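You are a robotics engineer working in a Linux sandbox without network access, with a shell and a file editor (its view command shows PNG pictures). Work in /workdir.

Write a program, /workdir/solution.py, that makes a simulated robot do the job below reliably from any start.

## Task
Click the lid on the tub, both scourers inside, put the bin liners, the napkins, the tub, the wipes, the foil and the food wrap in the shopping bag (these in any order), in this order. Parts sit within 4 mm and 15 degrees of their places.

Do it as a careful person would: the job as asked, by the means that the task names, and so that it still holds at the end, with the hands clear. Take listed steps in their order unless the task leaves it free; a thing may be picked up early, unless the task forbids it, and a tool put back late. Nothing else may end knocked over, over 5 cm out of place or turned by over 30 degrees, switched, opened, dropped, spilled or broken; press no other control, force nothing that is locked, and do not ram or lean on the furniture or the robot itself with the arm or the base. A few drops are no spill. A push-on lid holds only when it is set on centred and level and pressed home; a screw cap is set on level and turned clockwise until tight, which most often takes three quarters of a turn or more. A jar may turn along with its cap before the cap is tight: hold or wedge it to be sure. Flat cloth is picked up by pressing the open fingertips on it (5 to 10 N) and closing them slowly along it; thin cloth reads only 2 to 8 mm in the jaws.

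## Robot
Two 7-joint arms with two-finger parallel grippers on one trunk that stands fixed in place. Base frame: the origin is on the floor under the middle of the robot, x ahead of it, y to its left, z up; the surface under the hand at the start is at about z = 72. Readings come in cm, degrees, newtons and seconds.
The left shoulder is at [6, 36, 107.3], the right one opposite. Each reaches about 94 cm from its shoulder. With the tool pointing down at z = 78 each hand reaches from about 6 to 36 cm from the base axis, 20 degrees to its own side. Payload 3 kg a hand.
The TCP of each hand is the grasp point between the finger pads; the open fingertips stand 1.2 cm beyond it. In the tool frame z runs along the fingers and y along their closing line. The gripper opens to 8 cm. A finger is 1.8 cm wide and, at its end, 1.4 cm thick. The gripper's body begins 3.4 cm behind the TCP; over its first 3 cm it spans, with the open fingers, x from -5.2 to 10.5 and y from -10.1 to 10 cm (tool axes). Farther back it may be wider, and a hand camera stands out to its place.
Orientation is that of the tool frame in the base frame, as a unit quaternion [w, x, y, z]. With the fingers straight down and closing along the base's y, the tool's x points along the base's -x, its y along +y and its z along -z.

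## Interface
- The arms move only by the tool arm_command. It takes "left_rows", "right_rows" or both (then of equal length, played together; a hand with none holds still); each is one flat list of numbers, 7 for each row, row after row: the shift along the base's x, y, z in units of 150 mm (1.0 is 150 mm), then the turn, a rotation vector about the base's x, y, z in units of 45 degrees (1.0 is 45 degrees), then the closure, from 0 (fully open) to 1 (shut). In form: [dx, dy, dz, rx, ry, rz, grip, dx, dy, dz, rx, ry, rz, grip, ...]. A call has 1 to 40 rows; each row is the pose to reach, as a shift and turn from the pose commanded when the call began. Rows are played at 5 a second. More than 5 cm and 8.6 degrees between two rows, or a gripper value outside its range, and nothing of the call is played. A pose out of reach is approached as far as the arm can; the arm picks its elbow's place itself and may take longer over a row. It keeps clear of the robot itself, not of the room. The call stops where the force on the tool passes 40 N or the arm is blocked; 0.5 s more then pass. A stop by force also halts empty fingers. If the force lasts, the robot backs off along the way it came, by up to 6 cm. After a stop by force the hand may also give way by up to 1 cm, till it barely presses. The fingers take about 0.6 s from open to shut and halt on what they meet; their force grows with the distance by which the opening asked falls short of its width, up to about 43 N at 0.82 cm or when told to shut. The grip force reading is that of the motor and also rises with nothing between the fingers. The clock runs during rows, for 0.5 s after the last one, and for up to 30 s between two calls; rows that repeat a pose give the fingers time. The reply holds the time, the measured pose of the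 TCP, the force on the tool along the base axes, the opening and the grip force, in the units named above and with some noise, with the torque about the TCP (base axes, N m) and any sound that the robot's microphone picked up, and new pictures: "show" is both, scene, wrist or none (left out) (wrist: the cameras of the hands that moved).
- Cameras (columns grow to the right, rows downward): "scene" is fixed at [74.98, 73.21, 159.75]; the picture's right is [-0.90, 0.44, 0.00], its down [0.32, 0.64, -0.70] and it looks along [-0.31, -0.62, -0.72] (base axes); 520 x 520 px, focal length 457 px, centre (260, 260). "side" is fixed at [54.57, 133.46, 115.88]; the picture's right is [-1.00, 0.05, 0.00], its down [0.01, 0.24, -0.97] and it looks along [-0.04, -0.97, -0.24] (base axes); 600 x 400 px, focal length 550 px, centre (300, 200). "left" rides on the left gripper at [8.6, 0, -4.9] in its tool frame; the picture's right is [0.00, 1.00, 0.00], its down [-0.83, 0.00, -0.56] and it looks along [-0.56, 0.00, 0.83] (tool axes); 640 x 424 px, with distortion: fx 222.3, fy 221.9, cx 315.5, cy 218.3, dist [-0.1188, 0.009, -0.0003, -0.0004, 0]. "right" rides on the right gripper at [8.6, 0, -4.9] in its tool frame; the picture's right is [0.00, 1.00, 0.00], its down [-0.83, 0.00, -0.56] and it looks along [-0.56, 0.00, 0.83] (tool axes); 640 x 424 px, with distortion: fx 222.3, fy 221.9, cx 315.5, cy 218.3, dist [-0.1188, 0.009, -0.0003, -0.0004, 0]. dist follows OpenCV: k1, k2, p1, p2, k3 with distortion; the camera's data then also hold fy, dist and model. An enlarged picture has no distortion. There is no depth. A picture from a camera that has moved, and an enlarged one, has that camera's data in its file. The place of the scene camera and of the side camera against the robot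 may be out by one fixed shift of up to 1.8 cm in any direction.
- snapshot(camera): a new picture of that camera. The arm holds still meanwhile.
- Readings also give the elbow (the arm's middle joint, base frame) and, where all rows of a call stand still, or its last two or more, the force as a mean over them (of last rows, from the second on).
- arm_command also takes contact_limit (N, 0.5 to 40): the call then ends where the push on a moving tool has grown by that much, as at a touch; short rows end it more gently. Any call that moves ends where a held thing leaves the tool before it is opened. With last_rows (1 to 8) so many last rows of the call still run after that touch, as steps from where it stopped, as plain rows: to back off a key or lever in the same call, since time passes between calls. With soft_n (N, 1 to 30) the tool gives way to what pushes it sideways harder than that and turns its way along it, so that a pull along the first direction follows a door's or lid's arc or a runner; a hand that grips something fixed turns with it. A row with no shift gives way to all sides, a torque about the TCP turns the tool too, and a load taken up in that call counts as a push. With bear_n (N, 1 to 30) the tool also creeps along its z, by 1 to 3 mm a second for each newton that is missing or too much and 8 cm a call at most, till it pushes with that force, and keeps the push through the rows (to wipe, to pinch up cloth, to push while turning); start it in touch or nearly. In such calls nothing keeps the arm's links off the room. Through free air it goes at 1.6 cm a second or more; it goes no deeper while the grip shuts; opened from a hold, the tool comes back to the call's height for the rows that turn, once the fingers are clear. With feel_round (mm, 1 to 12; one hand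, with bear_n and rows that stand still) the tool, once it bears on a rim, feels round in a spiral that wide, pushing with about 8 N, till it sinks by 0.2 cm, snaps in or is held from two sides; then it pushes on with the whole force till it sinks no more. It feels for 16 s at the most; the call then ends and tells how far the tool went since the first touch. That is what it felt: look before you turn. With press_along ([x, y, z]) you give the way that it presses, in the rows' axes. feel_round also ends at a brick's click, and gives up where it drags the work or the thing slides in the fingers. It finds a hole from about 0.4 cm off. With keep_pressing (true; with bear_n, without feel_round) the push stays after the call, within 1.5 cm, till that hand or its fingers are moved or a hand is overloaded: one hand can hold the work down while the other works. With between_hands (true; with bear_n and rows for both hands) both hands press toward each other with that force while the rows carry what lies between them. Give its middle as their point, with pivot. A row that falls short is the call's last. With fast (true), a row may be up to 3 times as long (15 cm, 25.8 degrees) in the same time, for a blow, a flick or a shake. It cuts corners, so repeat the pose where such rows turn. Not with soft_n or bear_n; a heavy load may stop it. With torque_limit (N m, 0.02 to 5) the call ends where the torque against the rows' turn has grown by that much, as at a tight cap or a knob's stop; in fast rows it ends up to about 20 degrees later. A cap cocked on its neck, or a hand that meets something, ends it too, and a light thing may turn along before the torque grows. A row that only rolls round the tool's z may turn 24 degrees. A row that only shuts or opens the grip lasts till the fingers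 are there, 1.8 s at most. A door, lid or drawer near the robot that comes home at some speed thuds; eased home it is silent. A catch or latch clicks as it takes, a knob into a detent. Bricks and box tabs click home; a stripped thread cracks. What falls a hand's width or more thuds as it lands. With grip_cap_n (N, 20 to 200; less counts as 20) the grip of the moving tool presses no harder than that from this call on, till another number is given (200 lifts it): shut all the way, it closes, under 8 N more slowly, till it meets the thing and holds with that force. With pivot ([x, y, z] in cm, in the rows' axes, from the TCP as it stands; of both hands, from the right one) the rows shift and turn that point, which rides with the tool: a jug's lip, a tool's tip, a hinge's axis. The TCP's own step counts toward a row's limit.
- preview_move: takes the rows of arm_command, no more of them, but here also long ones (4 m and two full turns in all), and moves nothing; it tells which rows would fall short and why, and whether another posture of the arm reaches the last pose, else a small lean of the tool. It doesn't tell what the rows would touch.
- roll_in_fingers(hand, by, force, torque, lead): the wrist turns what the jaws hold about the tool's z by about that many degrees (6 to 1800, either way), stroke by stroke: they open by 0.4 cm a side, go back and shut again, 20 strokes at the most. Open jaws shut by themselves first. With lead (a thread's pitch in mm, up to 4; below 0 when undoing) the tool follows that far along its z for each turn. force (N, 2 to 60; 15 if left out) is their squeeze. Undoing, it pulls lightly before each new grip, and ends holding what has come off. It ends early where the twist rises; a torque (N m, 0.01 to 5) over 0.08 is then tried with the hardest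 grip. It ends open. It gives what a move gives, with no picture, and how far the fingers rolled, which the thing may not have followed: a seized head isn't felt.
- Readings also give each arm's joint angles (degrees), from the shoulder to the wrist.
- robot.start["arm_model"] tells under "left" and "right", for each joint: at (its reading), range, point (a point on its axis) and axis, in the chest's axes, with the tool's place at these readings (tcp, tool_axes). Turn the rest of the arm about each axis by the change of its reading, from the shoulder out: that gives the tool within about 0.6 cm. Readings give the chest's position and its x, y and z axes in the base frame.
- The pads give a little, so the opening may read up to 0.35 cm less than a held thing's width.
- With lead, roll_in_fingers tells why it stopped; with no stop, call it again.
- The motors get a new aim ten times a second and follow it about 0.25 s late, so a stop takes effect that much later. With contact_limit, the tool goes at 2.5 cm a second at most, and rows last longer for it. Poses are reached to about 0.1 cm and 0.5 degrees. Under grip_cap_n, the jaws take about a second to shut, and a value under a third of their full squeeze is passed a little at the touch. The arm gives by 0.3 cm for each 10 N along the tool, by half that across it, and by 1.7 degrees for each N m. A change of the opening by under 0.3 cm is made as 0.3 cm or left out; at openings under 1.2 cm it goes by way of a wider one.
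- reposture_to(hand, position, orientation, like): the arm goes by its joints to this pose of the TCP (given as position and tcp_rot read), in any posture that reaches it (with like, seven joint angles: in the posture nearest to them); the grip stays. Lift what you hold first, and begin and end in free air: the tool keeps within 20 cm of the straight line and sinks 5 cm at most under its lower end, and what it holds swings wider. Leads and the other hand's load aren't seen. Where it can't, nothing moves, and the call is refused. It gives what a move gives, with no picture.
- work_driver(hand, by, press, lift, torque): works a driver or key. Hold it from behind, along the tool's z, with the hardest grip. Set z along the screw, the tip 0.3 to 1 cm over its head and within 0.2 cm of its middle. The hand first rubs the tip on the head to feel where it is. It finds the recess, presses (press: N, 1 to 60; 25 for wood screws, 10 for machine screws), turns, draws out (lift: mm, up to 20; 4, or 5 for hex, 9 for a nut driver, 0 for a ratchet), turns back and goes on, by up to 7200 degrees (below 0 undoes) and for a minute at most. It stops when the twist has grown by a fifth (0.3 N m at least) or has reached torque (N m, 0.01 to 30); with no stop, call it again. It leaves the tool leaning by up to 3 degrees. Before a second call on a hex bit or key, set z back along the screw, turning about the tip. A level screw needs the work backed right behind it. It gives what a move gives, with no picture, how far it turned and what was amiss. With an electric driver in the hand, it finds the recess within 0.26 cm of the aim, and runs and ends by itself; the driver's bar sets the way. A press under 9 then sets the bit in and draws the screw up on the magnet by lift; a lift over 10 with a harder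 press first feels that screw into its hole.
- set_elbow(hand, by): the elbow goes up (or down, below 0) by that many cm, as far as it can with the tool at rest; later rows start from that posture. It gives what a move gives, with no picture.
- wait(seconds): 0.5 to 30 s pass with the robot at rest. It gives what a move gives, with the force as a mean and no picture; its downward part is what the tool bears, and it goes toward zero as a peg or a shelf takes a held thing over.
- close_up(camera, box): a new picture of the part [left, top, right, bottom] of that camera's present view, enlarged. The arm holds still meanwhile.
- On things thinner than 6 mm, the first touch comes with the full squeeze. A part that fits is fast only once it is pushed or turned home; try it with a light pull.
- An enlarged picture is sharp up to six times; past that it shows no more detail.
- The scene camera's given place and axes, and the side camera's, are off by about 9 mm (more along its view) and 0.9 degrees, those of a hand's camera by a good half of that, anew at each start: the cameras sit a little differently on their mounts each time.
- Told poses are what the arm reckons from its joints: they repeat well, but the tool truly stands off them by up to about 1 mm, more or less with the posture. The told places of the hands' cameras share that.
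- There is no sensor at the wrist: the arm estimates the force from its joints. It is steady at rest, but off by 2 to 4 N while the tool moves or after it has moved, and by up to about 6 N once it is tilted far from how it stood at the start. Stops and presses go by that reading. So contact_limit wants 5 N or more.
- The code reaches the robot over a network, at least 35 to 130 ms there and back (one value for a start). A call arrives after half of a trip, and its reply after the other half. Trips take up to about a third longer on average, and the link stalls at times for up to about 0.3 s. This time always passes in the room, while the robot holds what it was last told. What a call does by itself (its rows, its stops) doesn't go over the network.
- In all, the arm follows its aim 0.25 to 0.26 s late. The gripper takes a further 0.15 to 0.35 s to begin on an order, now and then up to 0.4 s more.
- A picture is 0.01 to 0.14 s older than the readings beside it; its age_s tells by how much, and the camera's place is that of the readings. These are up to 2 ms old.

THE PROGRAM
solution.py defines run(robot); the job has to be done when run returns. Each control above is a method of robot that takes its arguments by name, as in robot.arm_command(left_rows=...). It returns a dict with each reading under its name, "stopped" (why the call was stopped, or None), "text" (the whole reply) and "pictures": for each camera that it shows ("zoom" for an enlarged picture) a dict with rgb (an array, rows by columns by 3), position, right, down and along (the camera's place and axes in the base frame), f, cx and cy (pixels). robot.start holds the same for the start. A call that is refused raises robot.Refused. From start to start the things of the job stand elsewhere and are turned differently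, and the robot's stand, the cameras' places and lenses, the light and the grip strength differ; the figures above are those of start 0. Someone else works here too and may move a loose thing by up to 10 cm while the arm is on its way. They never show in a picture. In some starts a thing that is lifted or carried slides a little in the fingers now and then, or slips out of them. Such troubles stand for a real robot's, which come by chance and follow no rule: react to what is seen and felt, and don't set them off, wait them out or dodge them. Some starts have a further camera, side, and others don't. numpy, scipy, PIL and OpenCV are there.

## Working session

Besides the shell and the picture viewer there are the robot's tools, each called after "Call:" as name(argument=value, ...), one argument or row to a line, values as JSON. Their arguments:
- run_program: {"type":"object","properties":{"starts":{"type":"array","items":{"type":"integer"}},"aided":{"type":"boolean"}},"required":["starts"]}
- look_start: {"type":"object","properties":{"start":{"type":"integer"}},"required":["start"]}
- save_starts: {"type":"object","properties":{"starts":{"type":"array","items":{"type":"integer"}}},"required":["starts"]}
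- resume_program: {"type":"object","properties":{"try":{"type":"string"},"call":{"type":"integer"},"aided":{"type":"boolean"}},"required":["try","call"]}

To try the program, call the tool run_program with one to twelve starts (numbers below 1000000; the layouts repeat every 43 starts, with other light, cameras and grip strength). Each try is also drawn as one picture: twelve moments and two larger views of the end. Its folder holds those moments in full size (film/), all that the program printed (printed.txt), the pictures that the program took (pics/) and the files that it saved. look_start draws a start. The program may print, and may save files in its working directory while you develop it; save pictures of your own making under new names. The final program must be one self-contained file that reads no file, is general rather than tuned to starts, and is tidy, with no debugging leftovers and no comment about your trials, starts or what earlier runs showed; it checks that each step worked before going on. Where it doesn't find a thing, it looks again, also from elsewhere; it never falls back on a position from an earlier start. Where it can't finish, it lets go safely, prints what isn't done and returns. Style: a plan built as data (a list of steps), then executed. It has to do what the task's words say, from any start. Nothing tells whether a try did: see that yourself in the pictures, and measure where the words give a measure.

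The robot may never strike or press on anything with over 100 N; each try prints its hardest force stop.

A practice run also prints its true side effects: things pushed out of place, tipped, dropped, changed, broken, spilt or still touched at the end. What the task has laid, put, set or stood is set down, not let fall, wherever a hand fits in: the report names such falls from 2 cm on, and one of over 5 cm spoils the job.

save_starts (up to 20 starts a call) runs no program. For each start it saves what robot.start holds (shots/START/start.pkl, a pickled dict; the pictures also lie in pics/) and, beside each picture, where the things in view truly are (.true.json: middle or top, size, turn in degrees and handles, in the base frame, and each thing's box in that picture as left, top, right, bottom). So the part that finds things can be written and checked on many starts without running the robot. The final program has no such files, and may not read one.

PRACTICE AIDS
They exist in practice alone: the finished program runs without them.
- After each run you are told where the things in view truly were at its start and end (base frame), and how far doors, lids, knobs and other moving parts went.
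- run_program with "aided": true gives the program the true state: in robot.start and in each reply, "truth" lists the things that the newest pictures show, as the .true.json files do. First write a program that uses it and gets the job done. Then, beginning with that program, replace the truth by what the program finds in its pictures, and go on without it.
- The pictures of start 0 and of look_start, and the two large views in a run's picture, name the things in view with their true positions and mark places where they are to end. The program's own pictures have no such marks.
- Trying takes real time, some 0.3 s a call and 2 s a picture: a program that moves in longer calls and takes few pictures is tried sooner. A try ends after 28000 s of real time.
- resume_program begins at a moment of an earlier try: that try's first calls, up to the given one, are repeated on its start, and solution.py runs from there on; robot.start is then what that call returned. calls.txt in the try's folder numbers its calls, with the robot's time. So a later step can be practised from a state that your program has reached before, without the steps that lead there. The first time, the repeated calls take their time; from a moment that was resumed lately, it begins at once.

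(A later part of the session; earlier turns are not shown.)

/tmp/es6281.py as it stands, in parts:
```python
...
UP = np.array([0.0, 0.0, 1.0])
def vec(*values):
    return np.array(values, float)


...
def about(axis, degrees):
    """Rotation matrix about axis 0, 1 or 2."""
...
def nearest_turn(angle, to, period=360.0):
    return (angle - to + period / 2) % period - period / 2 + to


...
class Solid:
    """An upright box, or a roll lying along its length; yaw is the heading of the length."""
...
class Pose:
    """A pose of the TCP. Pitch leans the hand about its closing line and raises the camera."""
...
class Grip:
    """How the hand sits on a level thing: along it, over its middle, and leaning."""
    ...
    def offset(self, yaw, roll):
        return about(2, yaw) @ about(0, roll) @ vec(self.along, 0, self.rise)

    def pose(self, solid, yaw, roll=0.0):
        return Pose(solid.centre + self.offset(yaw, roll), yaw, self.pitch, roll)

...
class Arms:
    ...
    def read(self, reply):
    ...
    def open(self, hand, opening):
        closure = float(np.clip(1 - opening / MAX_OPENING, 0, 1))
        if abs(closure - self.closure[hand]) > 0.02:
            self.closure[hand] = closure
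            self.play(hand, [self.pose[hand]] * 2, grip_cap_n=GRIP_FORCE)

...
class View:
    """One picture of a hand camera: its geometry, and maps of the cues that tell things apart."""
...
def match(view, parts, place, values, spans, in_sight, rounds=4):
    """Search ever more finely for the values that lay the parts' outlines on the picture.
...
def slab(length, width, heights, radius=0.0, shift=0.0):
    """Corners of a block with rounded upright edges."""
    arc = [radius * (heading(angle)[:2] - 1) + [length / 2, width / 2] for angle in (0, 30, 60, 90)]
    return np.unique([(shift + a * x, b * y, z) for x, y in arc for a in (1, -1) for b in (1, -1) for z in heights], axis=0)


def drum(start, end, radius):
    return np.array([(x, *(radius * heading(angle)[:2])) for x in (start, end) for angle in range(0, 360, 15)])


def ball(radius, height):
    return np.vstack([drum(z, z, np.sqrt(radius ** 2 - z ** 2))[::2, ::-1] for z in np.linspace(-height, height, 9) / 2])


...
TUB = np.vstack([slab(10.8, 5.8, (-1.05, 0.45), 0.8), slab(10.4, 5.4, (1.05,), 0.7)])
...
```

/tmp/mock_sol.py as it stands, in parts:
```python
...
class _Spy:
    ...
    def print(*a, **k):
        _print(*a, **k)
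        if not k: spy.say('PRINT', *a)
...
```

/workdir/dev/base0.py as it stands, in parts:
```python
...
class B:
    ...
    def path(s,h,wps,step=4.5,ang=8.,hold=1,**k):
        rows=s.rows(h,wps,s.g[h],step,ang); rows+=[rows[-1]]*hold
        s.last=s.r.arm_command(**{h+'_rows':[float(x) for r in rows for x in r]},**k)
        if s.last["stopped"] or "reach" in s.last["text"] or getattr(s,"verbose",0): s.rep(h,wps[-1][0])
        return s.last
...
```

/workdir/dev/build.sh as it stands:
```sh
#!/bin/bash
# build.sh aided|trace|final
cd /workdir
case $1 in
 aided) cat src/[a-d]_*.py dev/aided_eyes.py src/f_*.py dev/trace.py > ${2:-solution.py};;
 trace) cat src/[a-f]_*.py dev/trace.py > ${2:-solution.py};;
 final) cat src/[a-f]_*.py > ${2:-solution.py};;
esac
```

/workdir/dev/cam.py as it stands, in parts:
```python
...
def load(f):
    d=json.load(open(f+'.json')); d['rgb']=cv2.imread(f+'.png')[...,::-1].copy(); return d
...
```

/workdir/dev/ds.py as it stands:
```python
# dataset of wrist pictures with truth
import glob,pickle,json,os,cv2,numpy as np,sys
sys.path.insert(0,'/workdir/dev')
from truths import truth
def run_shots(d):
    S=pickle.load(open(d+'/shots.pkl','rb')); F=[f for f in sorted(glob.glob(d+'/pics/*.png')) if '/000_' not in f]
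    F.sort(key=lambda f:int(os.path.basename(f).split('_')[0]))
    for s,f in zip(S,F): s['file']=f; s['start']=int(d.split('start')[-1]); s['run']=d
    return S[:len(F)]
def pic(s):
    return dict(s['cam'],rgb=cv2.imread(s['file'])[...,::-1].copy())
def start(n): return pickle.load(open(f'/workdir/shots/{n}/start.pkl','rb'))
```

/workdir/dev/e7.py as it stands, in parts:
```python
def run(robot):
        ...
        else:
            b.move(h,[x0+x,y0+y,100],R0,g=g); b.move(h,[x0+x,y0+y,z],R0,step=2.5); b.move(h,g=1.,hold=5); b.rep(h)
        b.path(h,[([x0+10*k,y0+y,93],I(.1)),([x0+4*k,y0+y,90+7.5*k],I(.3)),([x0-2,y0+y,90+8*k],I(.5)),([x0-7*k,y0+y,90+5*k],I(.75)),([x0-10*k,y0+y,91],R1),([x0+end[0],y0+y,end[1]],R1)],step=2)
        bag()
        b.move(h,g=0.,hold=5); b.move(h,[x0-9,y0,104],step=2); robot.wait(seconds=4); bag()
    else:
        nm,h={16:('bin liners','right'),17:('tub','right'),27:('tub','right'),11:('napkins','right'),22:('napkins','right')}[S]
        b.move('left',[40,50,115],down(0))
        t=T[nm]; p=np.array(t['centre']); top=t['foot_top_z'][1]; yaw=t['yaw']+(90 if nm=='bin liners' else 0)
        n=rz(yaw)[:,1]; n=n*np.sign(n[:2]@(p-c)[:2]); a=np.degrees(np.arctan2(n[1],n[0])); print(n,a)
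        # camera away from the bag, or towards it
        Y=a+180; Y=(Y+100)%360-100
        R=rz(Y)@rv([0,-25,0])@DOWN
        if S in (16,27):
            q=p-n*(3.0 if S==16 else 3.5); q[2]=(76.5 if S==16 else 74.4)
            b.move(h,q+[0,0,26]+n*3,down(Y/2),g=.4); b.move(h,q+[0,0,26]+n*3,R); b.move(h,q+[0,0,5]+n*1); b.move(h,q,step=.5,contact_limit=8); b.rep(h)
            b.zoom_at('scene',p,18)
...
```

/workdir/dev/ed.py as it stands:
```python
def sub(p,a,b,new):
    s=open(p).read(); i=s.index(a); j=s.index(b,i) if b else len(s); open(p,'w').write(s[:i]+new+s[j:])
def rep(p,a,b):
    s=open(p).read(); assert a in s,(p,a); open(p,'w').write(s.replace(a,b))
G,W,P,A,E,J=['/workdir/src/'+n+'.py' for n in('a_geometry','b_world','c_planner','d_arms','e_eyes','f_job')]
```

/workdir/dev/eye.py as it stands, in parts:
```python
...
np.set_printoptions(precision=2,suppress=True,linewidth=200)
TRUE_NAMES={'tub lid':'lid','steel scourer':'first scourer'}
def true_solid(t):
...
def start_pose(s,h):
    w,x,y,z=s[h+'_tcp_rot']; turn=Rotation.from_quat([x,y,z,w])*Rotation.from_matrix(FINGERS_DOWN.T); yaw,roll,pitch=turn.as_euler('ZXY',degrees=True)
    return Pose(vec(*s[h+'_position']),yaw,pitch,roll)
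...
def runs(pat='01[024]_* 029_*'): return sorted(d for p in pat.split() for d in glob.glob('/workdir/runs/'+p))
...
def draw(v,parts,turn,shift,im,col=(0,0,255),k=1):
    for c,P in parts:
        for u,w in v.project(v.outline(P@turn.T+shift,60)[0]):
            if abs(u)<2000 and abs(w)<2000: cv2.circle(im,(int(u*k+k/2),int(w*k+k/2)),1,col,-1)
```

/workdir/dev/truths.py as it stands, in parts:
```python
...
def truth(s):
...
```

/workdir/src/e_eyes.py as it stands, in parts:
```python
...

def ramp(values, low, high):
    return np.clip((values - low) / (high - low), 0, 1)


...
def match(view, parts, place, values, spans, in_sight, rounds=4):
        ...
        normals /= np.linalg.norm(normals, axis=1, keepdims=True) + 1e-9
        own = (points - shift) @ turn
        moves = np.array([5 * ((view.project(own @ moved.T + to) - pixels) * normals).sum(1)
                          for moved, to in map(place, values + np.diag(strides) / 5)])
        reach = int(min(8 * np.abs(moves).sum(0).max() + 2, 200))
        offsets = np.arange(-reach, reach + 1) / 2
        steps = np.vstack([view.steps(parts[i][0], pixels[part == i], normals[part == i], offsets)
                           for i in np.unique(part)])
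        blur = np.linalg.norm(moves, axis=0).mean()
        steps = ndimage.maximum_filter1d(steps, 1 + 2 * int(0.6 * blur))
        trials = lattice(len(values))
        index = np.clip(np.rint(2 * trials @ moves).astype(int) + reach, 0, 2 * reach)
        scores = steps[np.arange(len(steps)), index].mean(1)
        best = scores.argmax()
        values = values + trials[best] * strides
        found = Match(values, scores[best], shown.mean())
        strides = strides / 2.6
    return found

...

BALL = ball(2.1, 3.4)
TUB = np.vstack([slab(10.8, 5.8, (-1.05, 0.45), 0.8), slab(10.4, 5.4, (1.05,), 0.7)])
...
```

View /tmp/a.png

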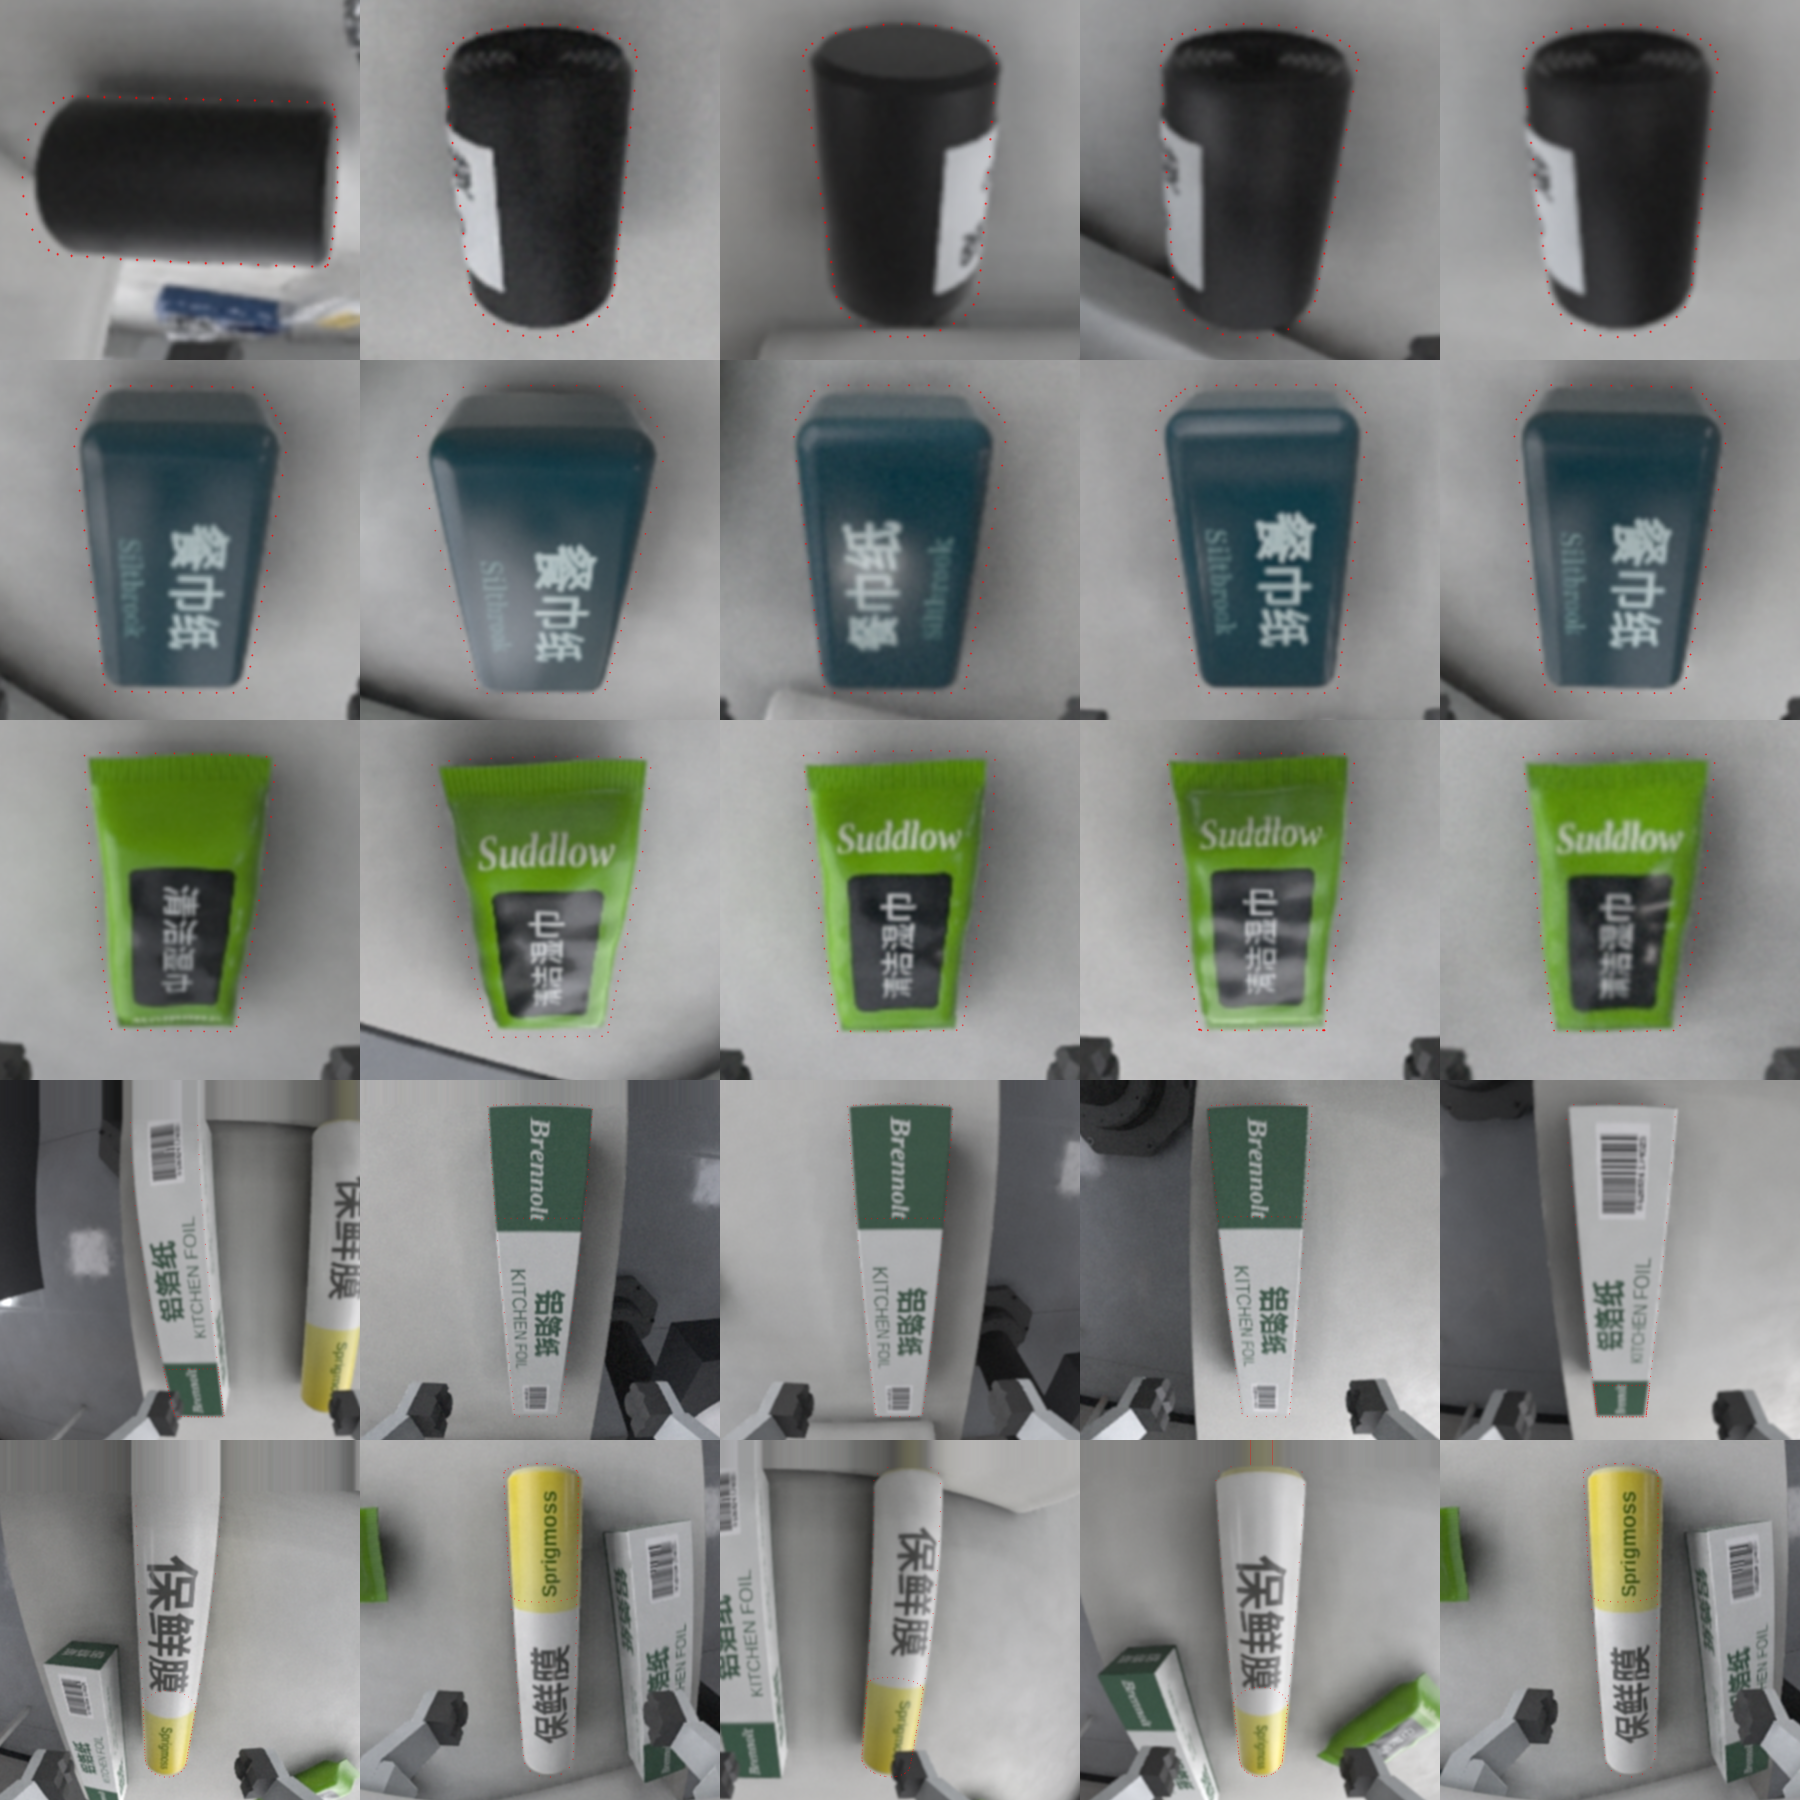

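```bash
cd /workdir; export OMP_NUM_THREADS=1; python3 - <<'E'
exec(open('/workdir/dev/ed.py').read())
rep(E,"""        blur = np.linalg.norm(moves, axis=0).mean()
        steps = ndimage.maximum_filter1d(steps, 1 + 2 * int(0.6 * blur))
""","""        slack = max(1.5 * np.linalg.norm(moves, axis=0).mean(),
                    SHAPE_SLACK * view.lens[0, 0] / np.linalg.norm(points - view.eye, axis=1).mean())
        hill = -(np.arange(-int(2 * slack), int(2 * slack) + 1)[None] / (2 * slack)) ** 2
        steps = ndimage.grey_dilation(steps, structure=0.8 * hill, mode='nearest')
""")
rep(E,"\n\ndef ramp","SHAPE_SLACK = 0.3       # how far a real outline may stray from its model\n\n\ndef ramp")
E
cat > /tmp/s9.py <<'E'
exec(open('/workdir/dev/eye.py').read())
D=pickle.load(open('/tmp/clear.pkl','rb')); MT=pickle.load(open('/tmp/mounts.pkl','rb'))
def block(l,w,h,b,r): return np.vstack([slab(l,w,(-h/2+b,h/2-b),r),slab(l-2*b,w-2*b,(-h/2,h/2),max(r-b,0))])
F={'tub':(lambda a:[('blue',np.vstack([slab(a[0],a[1],(-1.05,a[2]),a[3]),slab(a[4],a[5],(1.05,),a[3])]))],[10.8,5.8,.45,.8,10.4,5.4]),
'lid':(lambda a:[('amber',slab(a[0],a[1],(a[2],)))],[4.9,2.1,1.45]),
'first scourer':(lambda a:[('steel',ball(a[0],3.4)),('edge',ball(a[1],3.4))],[2.1,2.1]),
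'bin liners':(lambda a:[('black',np.vstack([drum(-a[0],a[0],a[1]-.3),drum(-a[0]+.3,a[0]-.3,a[1])])),('edge',np.vstack([drum(-a[2],a[2],a[3]-.3),drum(-a[2]+.3,a[2]-.3,a[3])]))],[4.2,2.5,4.2,2.5]),
'napkins':(lambda a:[('teal',slab(a[0],a[1],(a[2],),a[3])),('dark',slab(a[4],a[5],(-a[6],a[6]),a[3]))],[10.6,5.4,1.7,.5,10.8,5.5,1.7]),
'wipes':(lambda a:[('lime',np.vstack([slab(a[0],a[1],(a[5],)),slab(a[2],a[3],(-a[4],a[4]))]))],[12.5,5.6,9,5,1.5,0]),
'foil':(lambda a:[('green',slab(a[0],a[1],(2.1,),shift=10.7-a[0]/2)),('edge',slab(a[2],a[3],(2.1,)))],[4.6,4.2,21.5,4.2]),
'food wrap':(lambda a:[('yellow',drum(a[0],a[1],a[2])),('edge',drum(-a[3],a[3],a[4]))],[3.1,10.3,2.05,10.4,2.05])}
for name in sys.argv[1:]:
    f,a=F[name]; a=np.array(a,float); L=[]
    A=[(s,Solid(**so)) for s,so in D[name] if not(name=='tub' and len(s['seated'])>0)]
    for s,so in A[::max(1,len(A)//36)]:
        v=View(pic(s),Pose(**s['pose']),MT[s['start'],s['hand']]); z=72+so.size[2]/2; pl=lambda x,z=z:(about(2,x[2]),vec(x[0],x[1],z))
        m=max((match(v,f(a),pl,[*so.centre[:2],so.yaw+fl],(1.2,1.2,6),lambda p:True) for fl in(0,180)),key=lambda m:m.score)
        if m.score>.45: L.append((v,pl,m.values,so))
    def ev(a): return [match(v,f(a),pl,x,(.25,.25,1.5),lambda p:True,2) for v,pl,x,so in L]
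    best=np.mean([m.score for m in ev(a)])
    for st in(.2,.1,.1,.05):
        for k in range(len(a)):
            for d in(st,-st):
                b=a.copy(); b[k]+=d; sc=np.mean([m.score for m in ev(b)])
                if sc>best+.001: a,best=b,sc; break
    E=np.array([[*(about(2,-v.pose.yaw)[:2,:2]@(m.values[:2]-so.centre[:2])),nearest_turn(m.values[2]-so.yaw,0,180),m.score,np.linalg.norm(v.eye-so.centre)] for m,(v,pl,x,so) in zip(ev(a),L)])
    print(name,a,best)
    for nm,k in(('near',E[:,4]<22),('far',E[:,4]>=22)):
        if k.any(): e=E[k]; print('   ',nm,k.sum(),'med',np.median(e,0),'p90',np.percentile(abs(e[:,:3]),90,axis=0),'score10',np.percentile(e[:,3],10).round(2))
E
python3 /tmp/s9.py tub lid 'first scourer' 'bin liners' > /tmp/o1 & python3 /tmp/s9.py napkins wipes foil 'food wrap'; wait; cat /tmp/o1
```

```text
napkins [11.    5.5   1.5   0.7  10.6   5.35  1.7 ] 0.8197023
    near 13 med [ 0.01 -0.02 -0.35  0.82 15.38] p90 [0.11 0.18 0.58] score10 0.75
    far 38 med [ 0.12  0.11 -0.35  0.84 30.75] p90 [0.27 0.49 0.98] score10 0.64
wipes [12.5  5.7  8.8  5.   1.4  0. ] 0.9275708
    near 11 med [-0.02  0.02 -0.27  0.91 15.04] p90 [0.17 0.09 0.64] score10 0.86
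    far 60 med [-0.01  0.06  0.09  0.94 44.05] p90 [0.25 0.2  0.89] score10 0.93
foil [ 4.9  3.9 21.3  4.2] 0.8518266
    near 6 med [ 0.03 -0.   -0.1   0.9  15.61] p90 [0.28 0.07 0.72] score10 0.69
    far 30 med [ 0.23  0.01  0.67  0.91 43.51] p90 [0.51 0.25 3.67] score10 0.7
food wrap [ 3.   10.3   2.15 10.3   2.15] 0.877866
    near 18 med [ 0.07  0.03  0.15  0.89 15.68] p90 [0.2  0.13 0.73] score10 0.78
    far 46 med [ 0.02 -0.06  0.25  0.92 43.01] p90 [0.32 0.15 0.91] score10 0.8
tub [10.6   5.6   0.45  0.8  10.1   5.2 ] 0.93526703
    near 13 med [-0.06 -0.02 -0.19  0.92 15.56] p90 [0.16 0.11 0.7 ] score10 0.88
    far 43 med [-0.02 -0.08  0.24  0.95 44.37] p90 [0.36 0.19 0.92] score10 0.93
lid [4.9  2.2  1.45] 0.93394864
    near 29 med [ 0.   -0.02  0.    0.94 15.69] p90 [0.15 0.09 0.69] score10 0.93
    far 35 med [-0.   -0.11  0.35  0.93 44.23] p90 [0.33 0.2  1.56] score10 0.92
first scourer [2.25 1.85] 0.83737737
    near 17 med [ 0.   -0.03 -2.04  0.87 15.66] p90 [0.14 0.12 5.23] score10 0.81
    far 20 med [ 0.    0.03 -0.73  0.82 33.98] p90 [0.34 0.21 6.9 ] score10 0.77
bin liners [4.2 2.5 4.2 2.5] 0.92516303
    near 12 med [-0.04  0.01  0.23  0.9  15.65] p90 [0.13 0.11 2.59] score10 0.86
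    far 23 med [-0.02 -0.04 -0.78  0.94 29.94] p90 [0.23 0.17 2.97] score10 0.86
```

```bash
cd /workdir; export OMP_NUM_THREADS=1; python3 - <<'E'
exec(open('/workdir/dev/ed.py').read())
sub(E,"BALL = ball",None,'''TUB = np.vstack([slab(10.6, 5.6, (-1.05, 0.45), 0.8), slab(10.1, 5.2, (1.05,), 0.8)])
SCOURER = [('steel', ball(2.25, 3.4)), ('edge', ball(1.9, 3.4))]
LINERS = np.vstack([drum(-4.2, 4.2, 2.2), drum(-3.9, 3.9, 2.5)])
# The outlines by which each thing is known, about its middle; the first is the one searched for.
LOOKS = {
    'tub': [('blue', TUB)],
    'lid': [('amber', slab(4.9, 2.2, (1.45,)))],
    'closed tub': [('amber', slab(4.9, 2.2, (2.2,)))],
    'first scourer': SCOURER,
    'second scourer': SCOURER,
    'bin liners': [('black', LINERS), ('edge', LINERS)],
    'napkins': [('teal', slab(11.0, 5.5, (1.5,), 0.7)), ('dark', slab(10.6, 5.35, (-1.7, 1.7), 0.7))],
    'wipes': [('lime', np.vstack([slab(12.5, 5.7, (0.0,)), slab(8.8, 5.0, (-1.4, 1.4))]))],
    'foil': [('green', slab(4.9, 4.0, (2.1,), shift=8.25)), ('edge', slab(21.4, 4.2, (2.1,)))],
    'food wrap': [('yellow', drum(3.0, 10.3, 2.1)), ('edge', drum(-10.3, 10.3, 2.1))],
}
''')
E
cat > /tmp/s10.py <<'E'
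exec(open('/workdir/dev/eye.py').read())
MT=pickle.load(open('/tmp/mounts.pkl','rb')); L=[]
def bag_of(T): b=[t for t in T if t['name']=='shopping bag'][0]; c=np.array(b['corners']); print(c[:2],b['centre']); return vec(b['centre'][0]-.7,b['centre'][1],81)
def show(v,c):
    im=cv2.resize((np.clip(v.rgb*.6,0,1)*255).astype(np.uint8)[...,::-1].copy(),None,fx=1.4,fy=1.4,interpolation=cv2.INTER_CUBIC)
    draw(v,[(0,slab(22,32,(9,))),(0,slab(22,32,(-9,))),(0,slab(55,120,(-9,),shift=10.8))],np.eye(3),c,im,k=1.4); L.append(im[:470])
for n,h in((0,'left'),(3,'right'),(7,'left')):
    s=start(n); show(View(s['pictures'][h],start_pose(s,h),MT[n,h]),bag_of(truth(n)))
S=run_shots('/workdir/runs/029_start12')
for k in('161','176','311'):
    s=[s for s in S if '/'+k+'_' in s['file']][0]; show(View(pic(s),Pose(**s['pose']),MT[12,s['hand']]),s['bag']['centre'])
cv2.imwrite('/tmp/a.png',np.vstack([np.hstack(L[i:i+2]) for i in range(0,6,2)]))
E
python3 /tmp/s10.py
```

```text
[[ 40.7  12.   72. ]
 [ 40.7 -20.   72. ]] [52.4, -4.0, 79.2]
[[ 35.7   7.   72. ]
 [ 35.7 -25.   72. ]] [47.4, -9.0, 79.2]
[[ 35.7   7.   72. ]
 [ 35.7 -25.   72. ]] [47.4, -9.0, 79.2]
```

View /tmp/a.png

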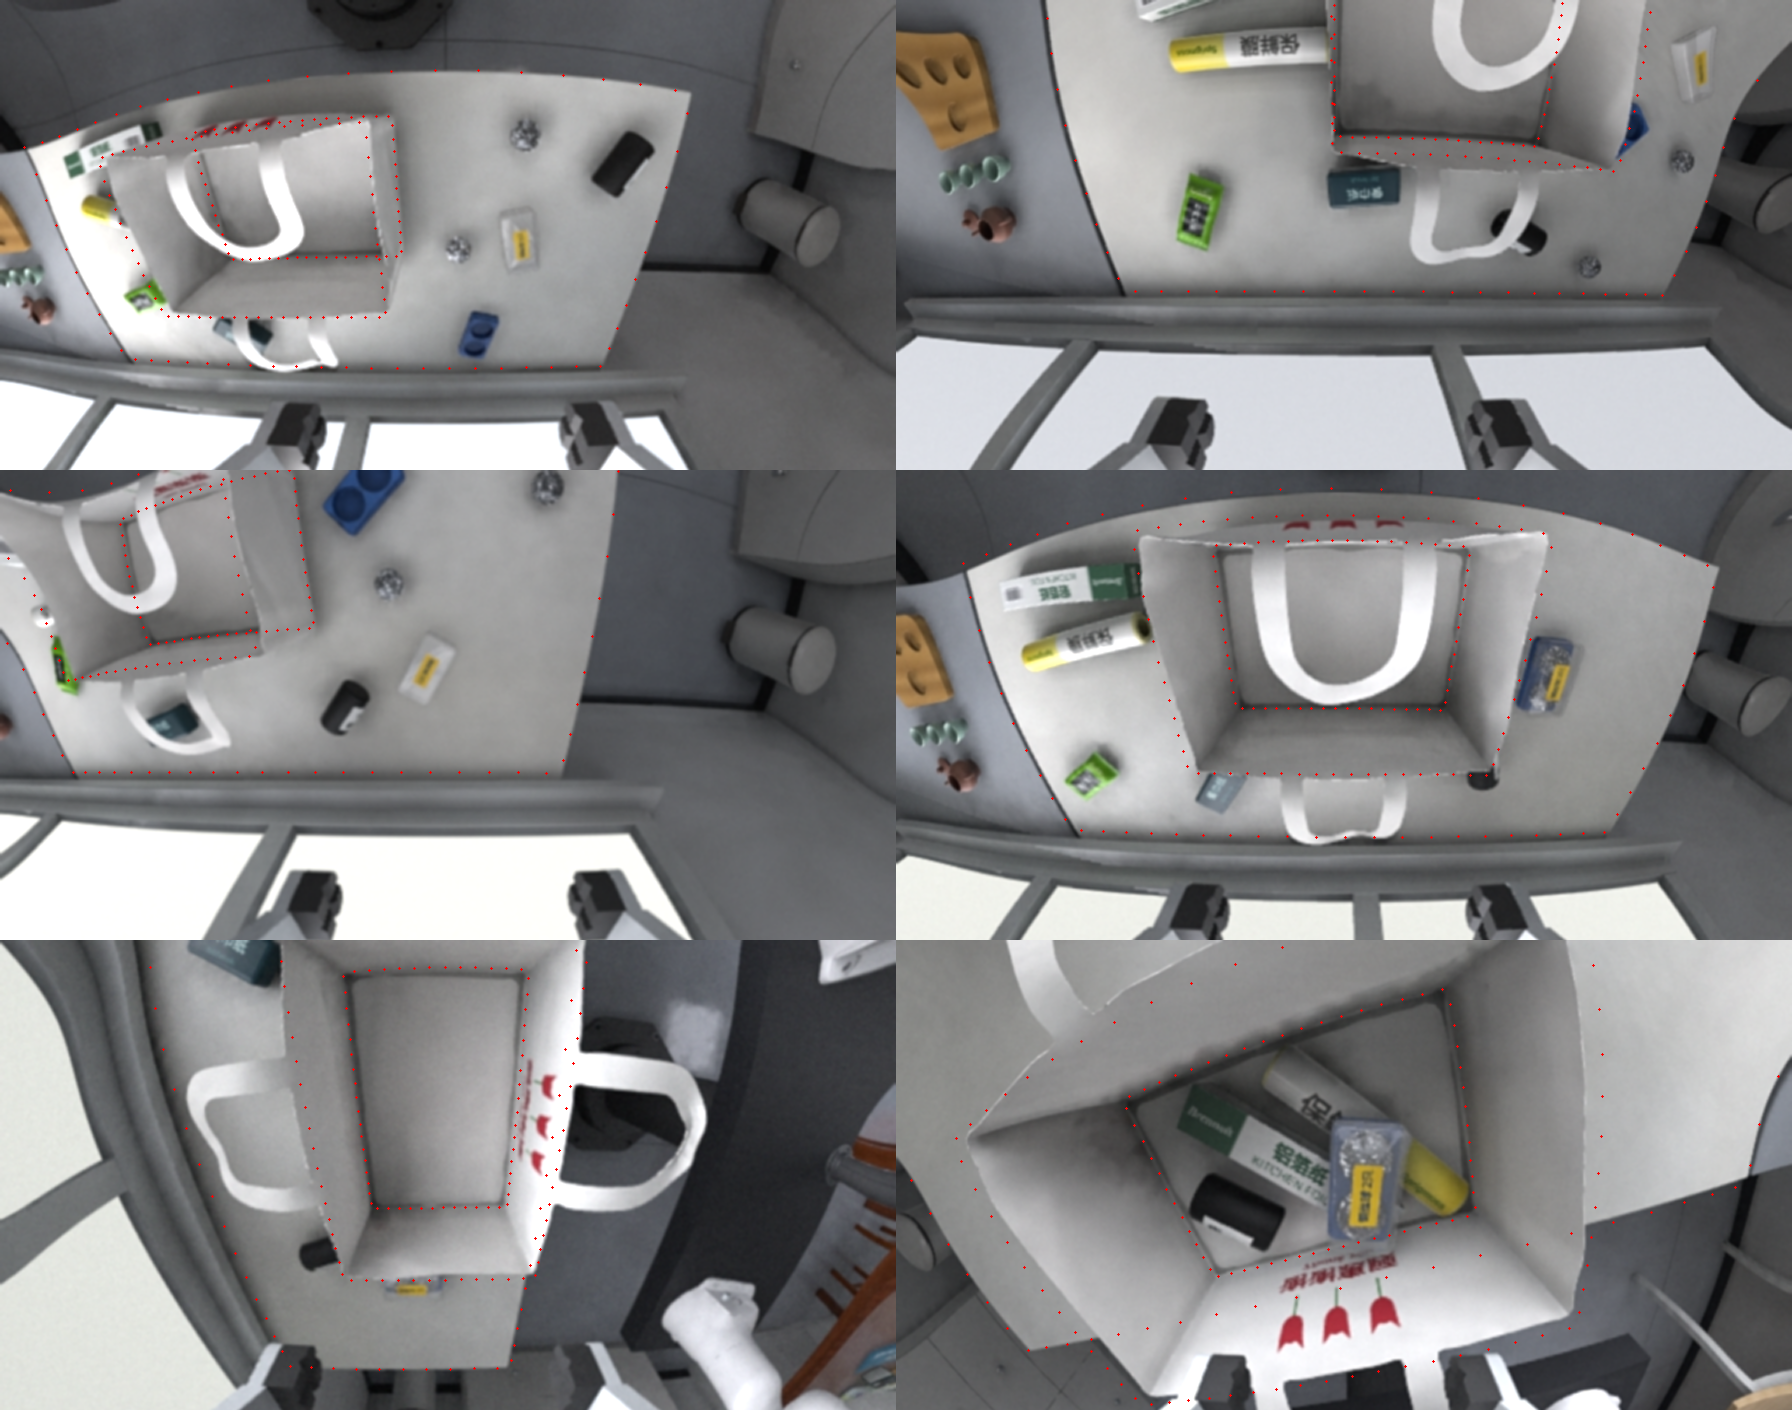

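```bash
cd /workdir; export OMP_NUM_THREADS=1; cat > /tmp/s11.py <<'E'
exec(open('/workdir/dev/eye.py').read())
for d in runs('010_* 012_* 014_* 029_*'):
    out=[]
    for s in run_shots(d):
        if not s['load'] or not s['truth']: continue
        name,g=s['load']; pose=Pose(**s['pose']); g=Grip(**g)
        T=[t for t in s['truth'] if {'tub lid':'lid'}.get(t['name'],t['name'])=={'closed tub':'lid','first scourer':'steel scourer','second scourer':'steel scourer'}.get(name,name)]
        if not T: continue
        t=min(T,key=lambda t:np.linalg.norm(pose.at-t['centre'])); c=vec(*t['centre'])-(.75*UP if name=='closed tub' else 0)
        e=(c-(pose.at-g.offset(pose.yaw,pose.roll)))@about(2,pose.yaw); tl=t.get('tilt',0); tl=min(abs(tl),abs(tl-90)) if name=='bin liners' else tl
        if 'wrap' in name: tl=round(np.degrees(np.arcsin(np.clip((t['foot_top_z'][1]-t['foot_top_z'][0]-4.2)/21,0,1)))) if 'foot_top_z' in t else -1
        if np.linalg.norm(e)>.35 or tl>5: out.append(f"{os.path.basename(s['file'])[:3]}:{name[:8]}{e.round(1)}t{tl}w{s['width']}")
    print(d[14:],' '.join(out).replace('  ',' '))
E
python3 /tmp/s11.py | cut -c1-900
```

```text
010_start0 253:bin line[-0.2 0.2 -0.6]t2w5.07
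010_start1 319:closed t[ 0.3 -0.  0.4]t4w5.82
010_start10 256:closed t[ 0.3 -0.  0.4]t3w5.8
010_start14 055:first sc[ 0. -0.1 -0.4]t0w4.06 286:food wra[ 0. -0.1 -0.8]t2w4.15
010_start17 
010_start27 
010_start3 
010_start8 270:closed t[-0.3 -0.  0.6]t7w5.83
012_start0 030:first sc[ 0.1 -0.1 -0.4]t0w4.05 130:lid[-0.8 1. -6.6]t0w8.0
012_start1 141:lid[-0.9 0.6 -7. ]t0w8.0
012_start3 130:lid[-1. -0.1 -7.1]t0w8.0
012_start4 130:lid[-1.4 -0.5 -6.8]t0w7.99
012_start6 129:lid[-0.6 -1.9 -7.4]t0w8.01
012_start8 135:lid[-2. -1.4 -7.2]t0w8.0
014_start1 
014_start14 243:food wra[-0. -0. -0.4]t2w4.17 303:foil[-1.6 -1.9 -7.2]t0w0.0
014_start17 043:tub[ 0.5 0. -0.1]t1w5.74 326:napkins[-0.1 -0.5 -0.3]t0w4.44
014_start2 
014_start4 
014_start8 
014_start9 337:napkins[ 0.5 -1.1 -0.3]t0w4.29 372:napkins[ 0.2 -0.2 -0.7]t0w4.25
029_start1 316:napkins[-0.  0.1 -0.3]t0w4.32 346:wipes[ 0.  0.2 -0.3]t0w4.71 385:wipes[ 0.  0.1 -0.4]t0w4.65
029_start11 
029_start12 
029_start2 087:lid[-2.1 0.2 -7.2]t0w0.0 254:bin line[-0.  0.2 -0.5]t0w5.09
029_start5 035:tub[ 0.1 0.3 -7.3]t0w0.0 284:foil[-1.7 0.9 -7.2]t0w0.0 347:closed t[-1.1 -0.4 -7.2]t0w0.48
029_start8 329:wipes[-0. -0.1 -0.4]t0w4.71 332:wipes[-0.1 -0.2 -0.4]t0w4.71
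```

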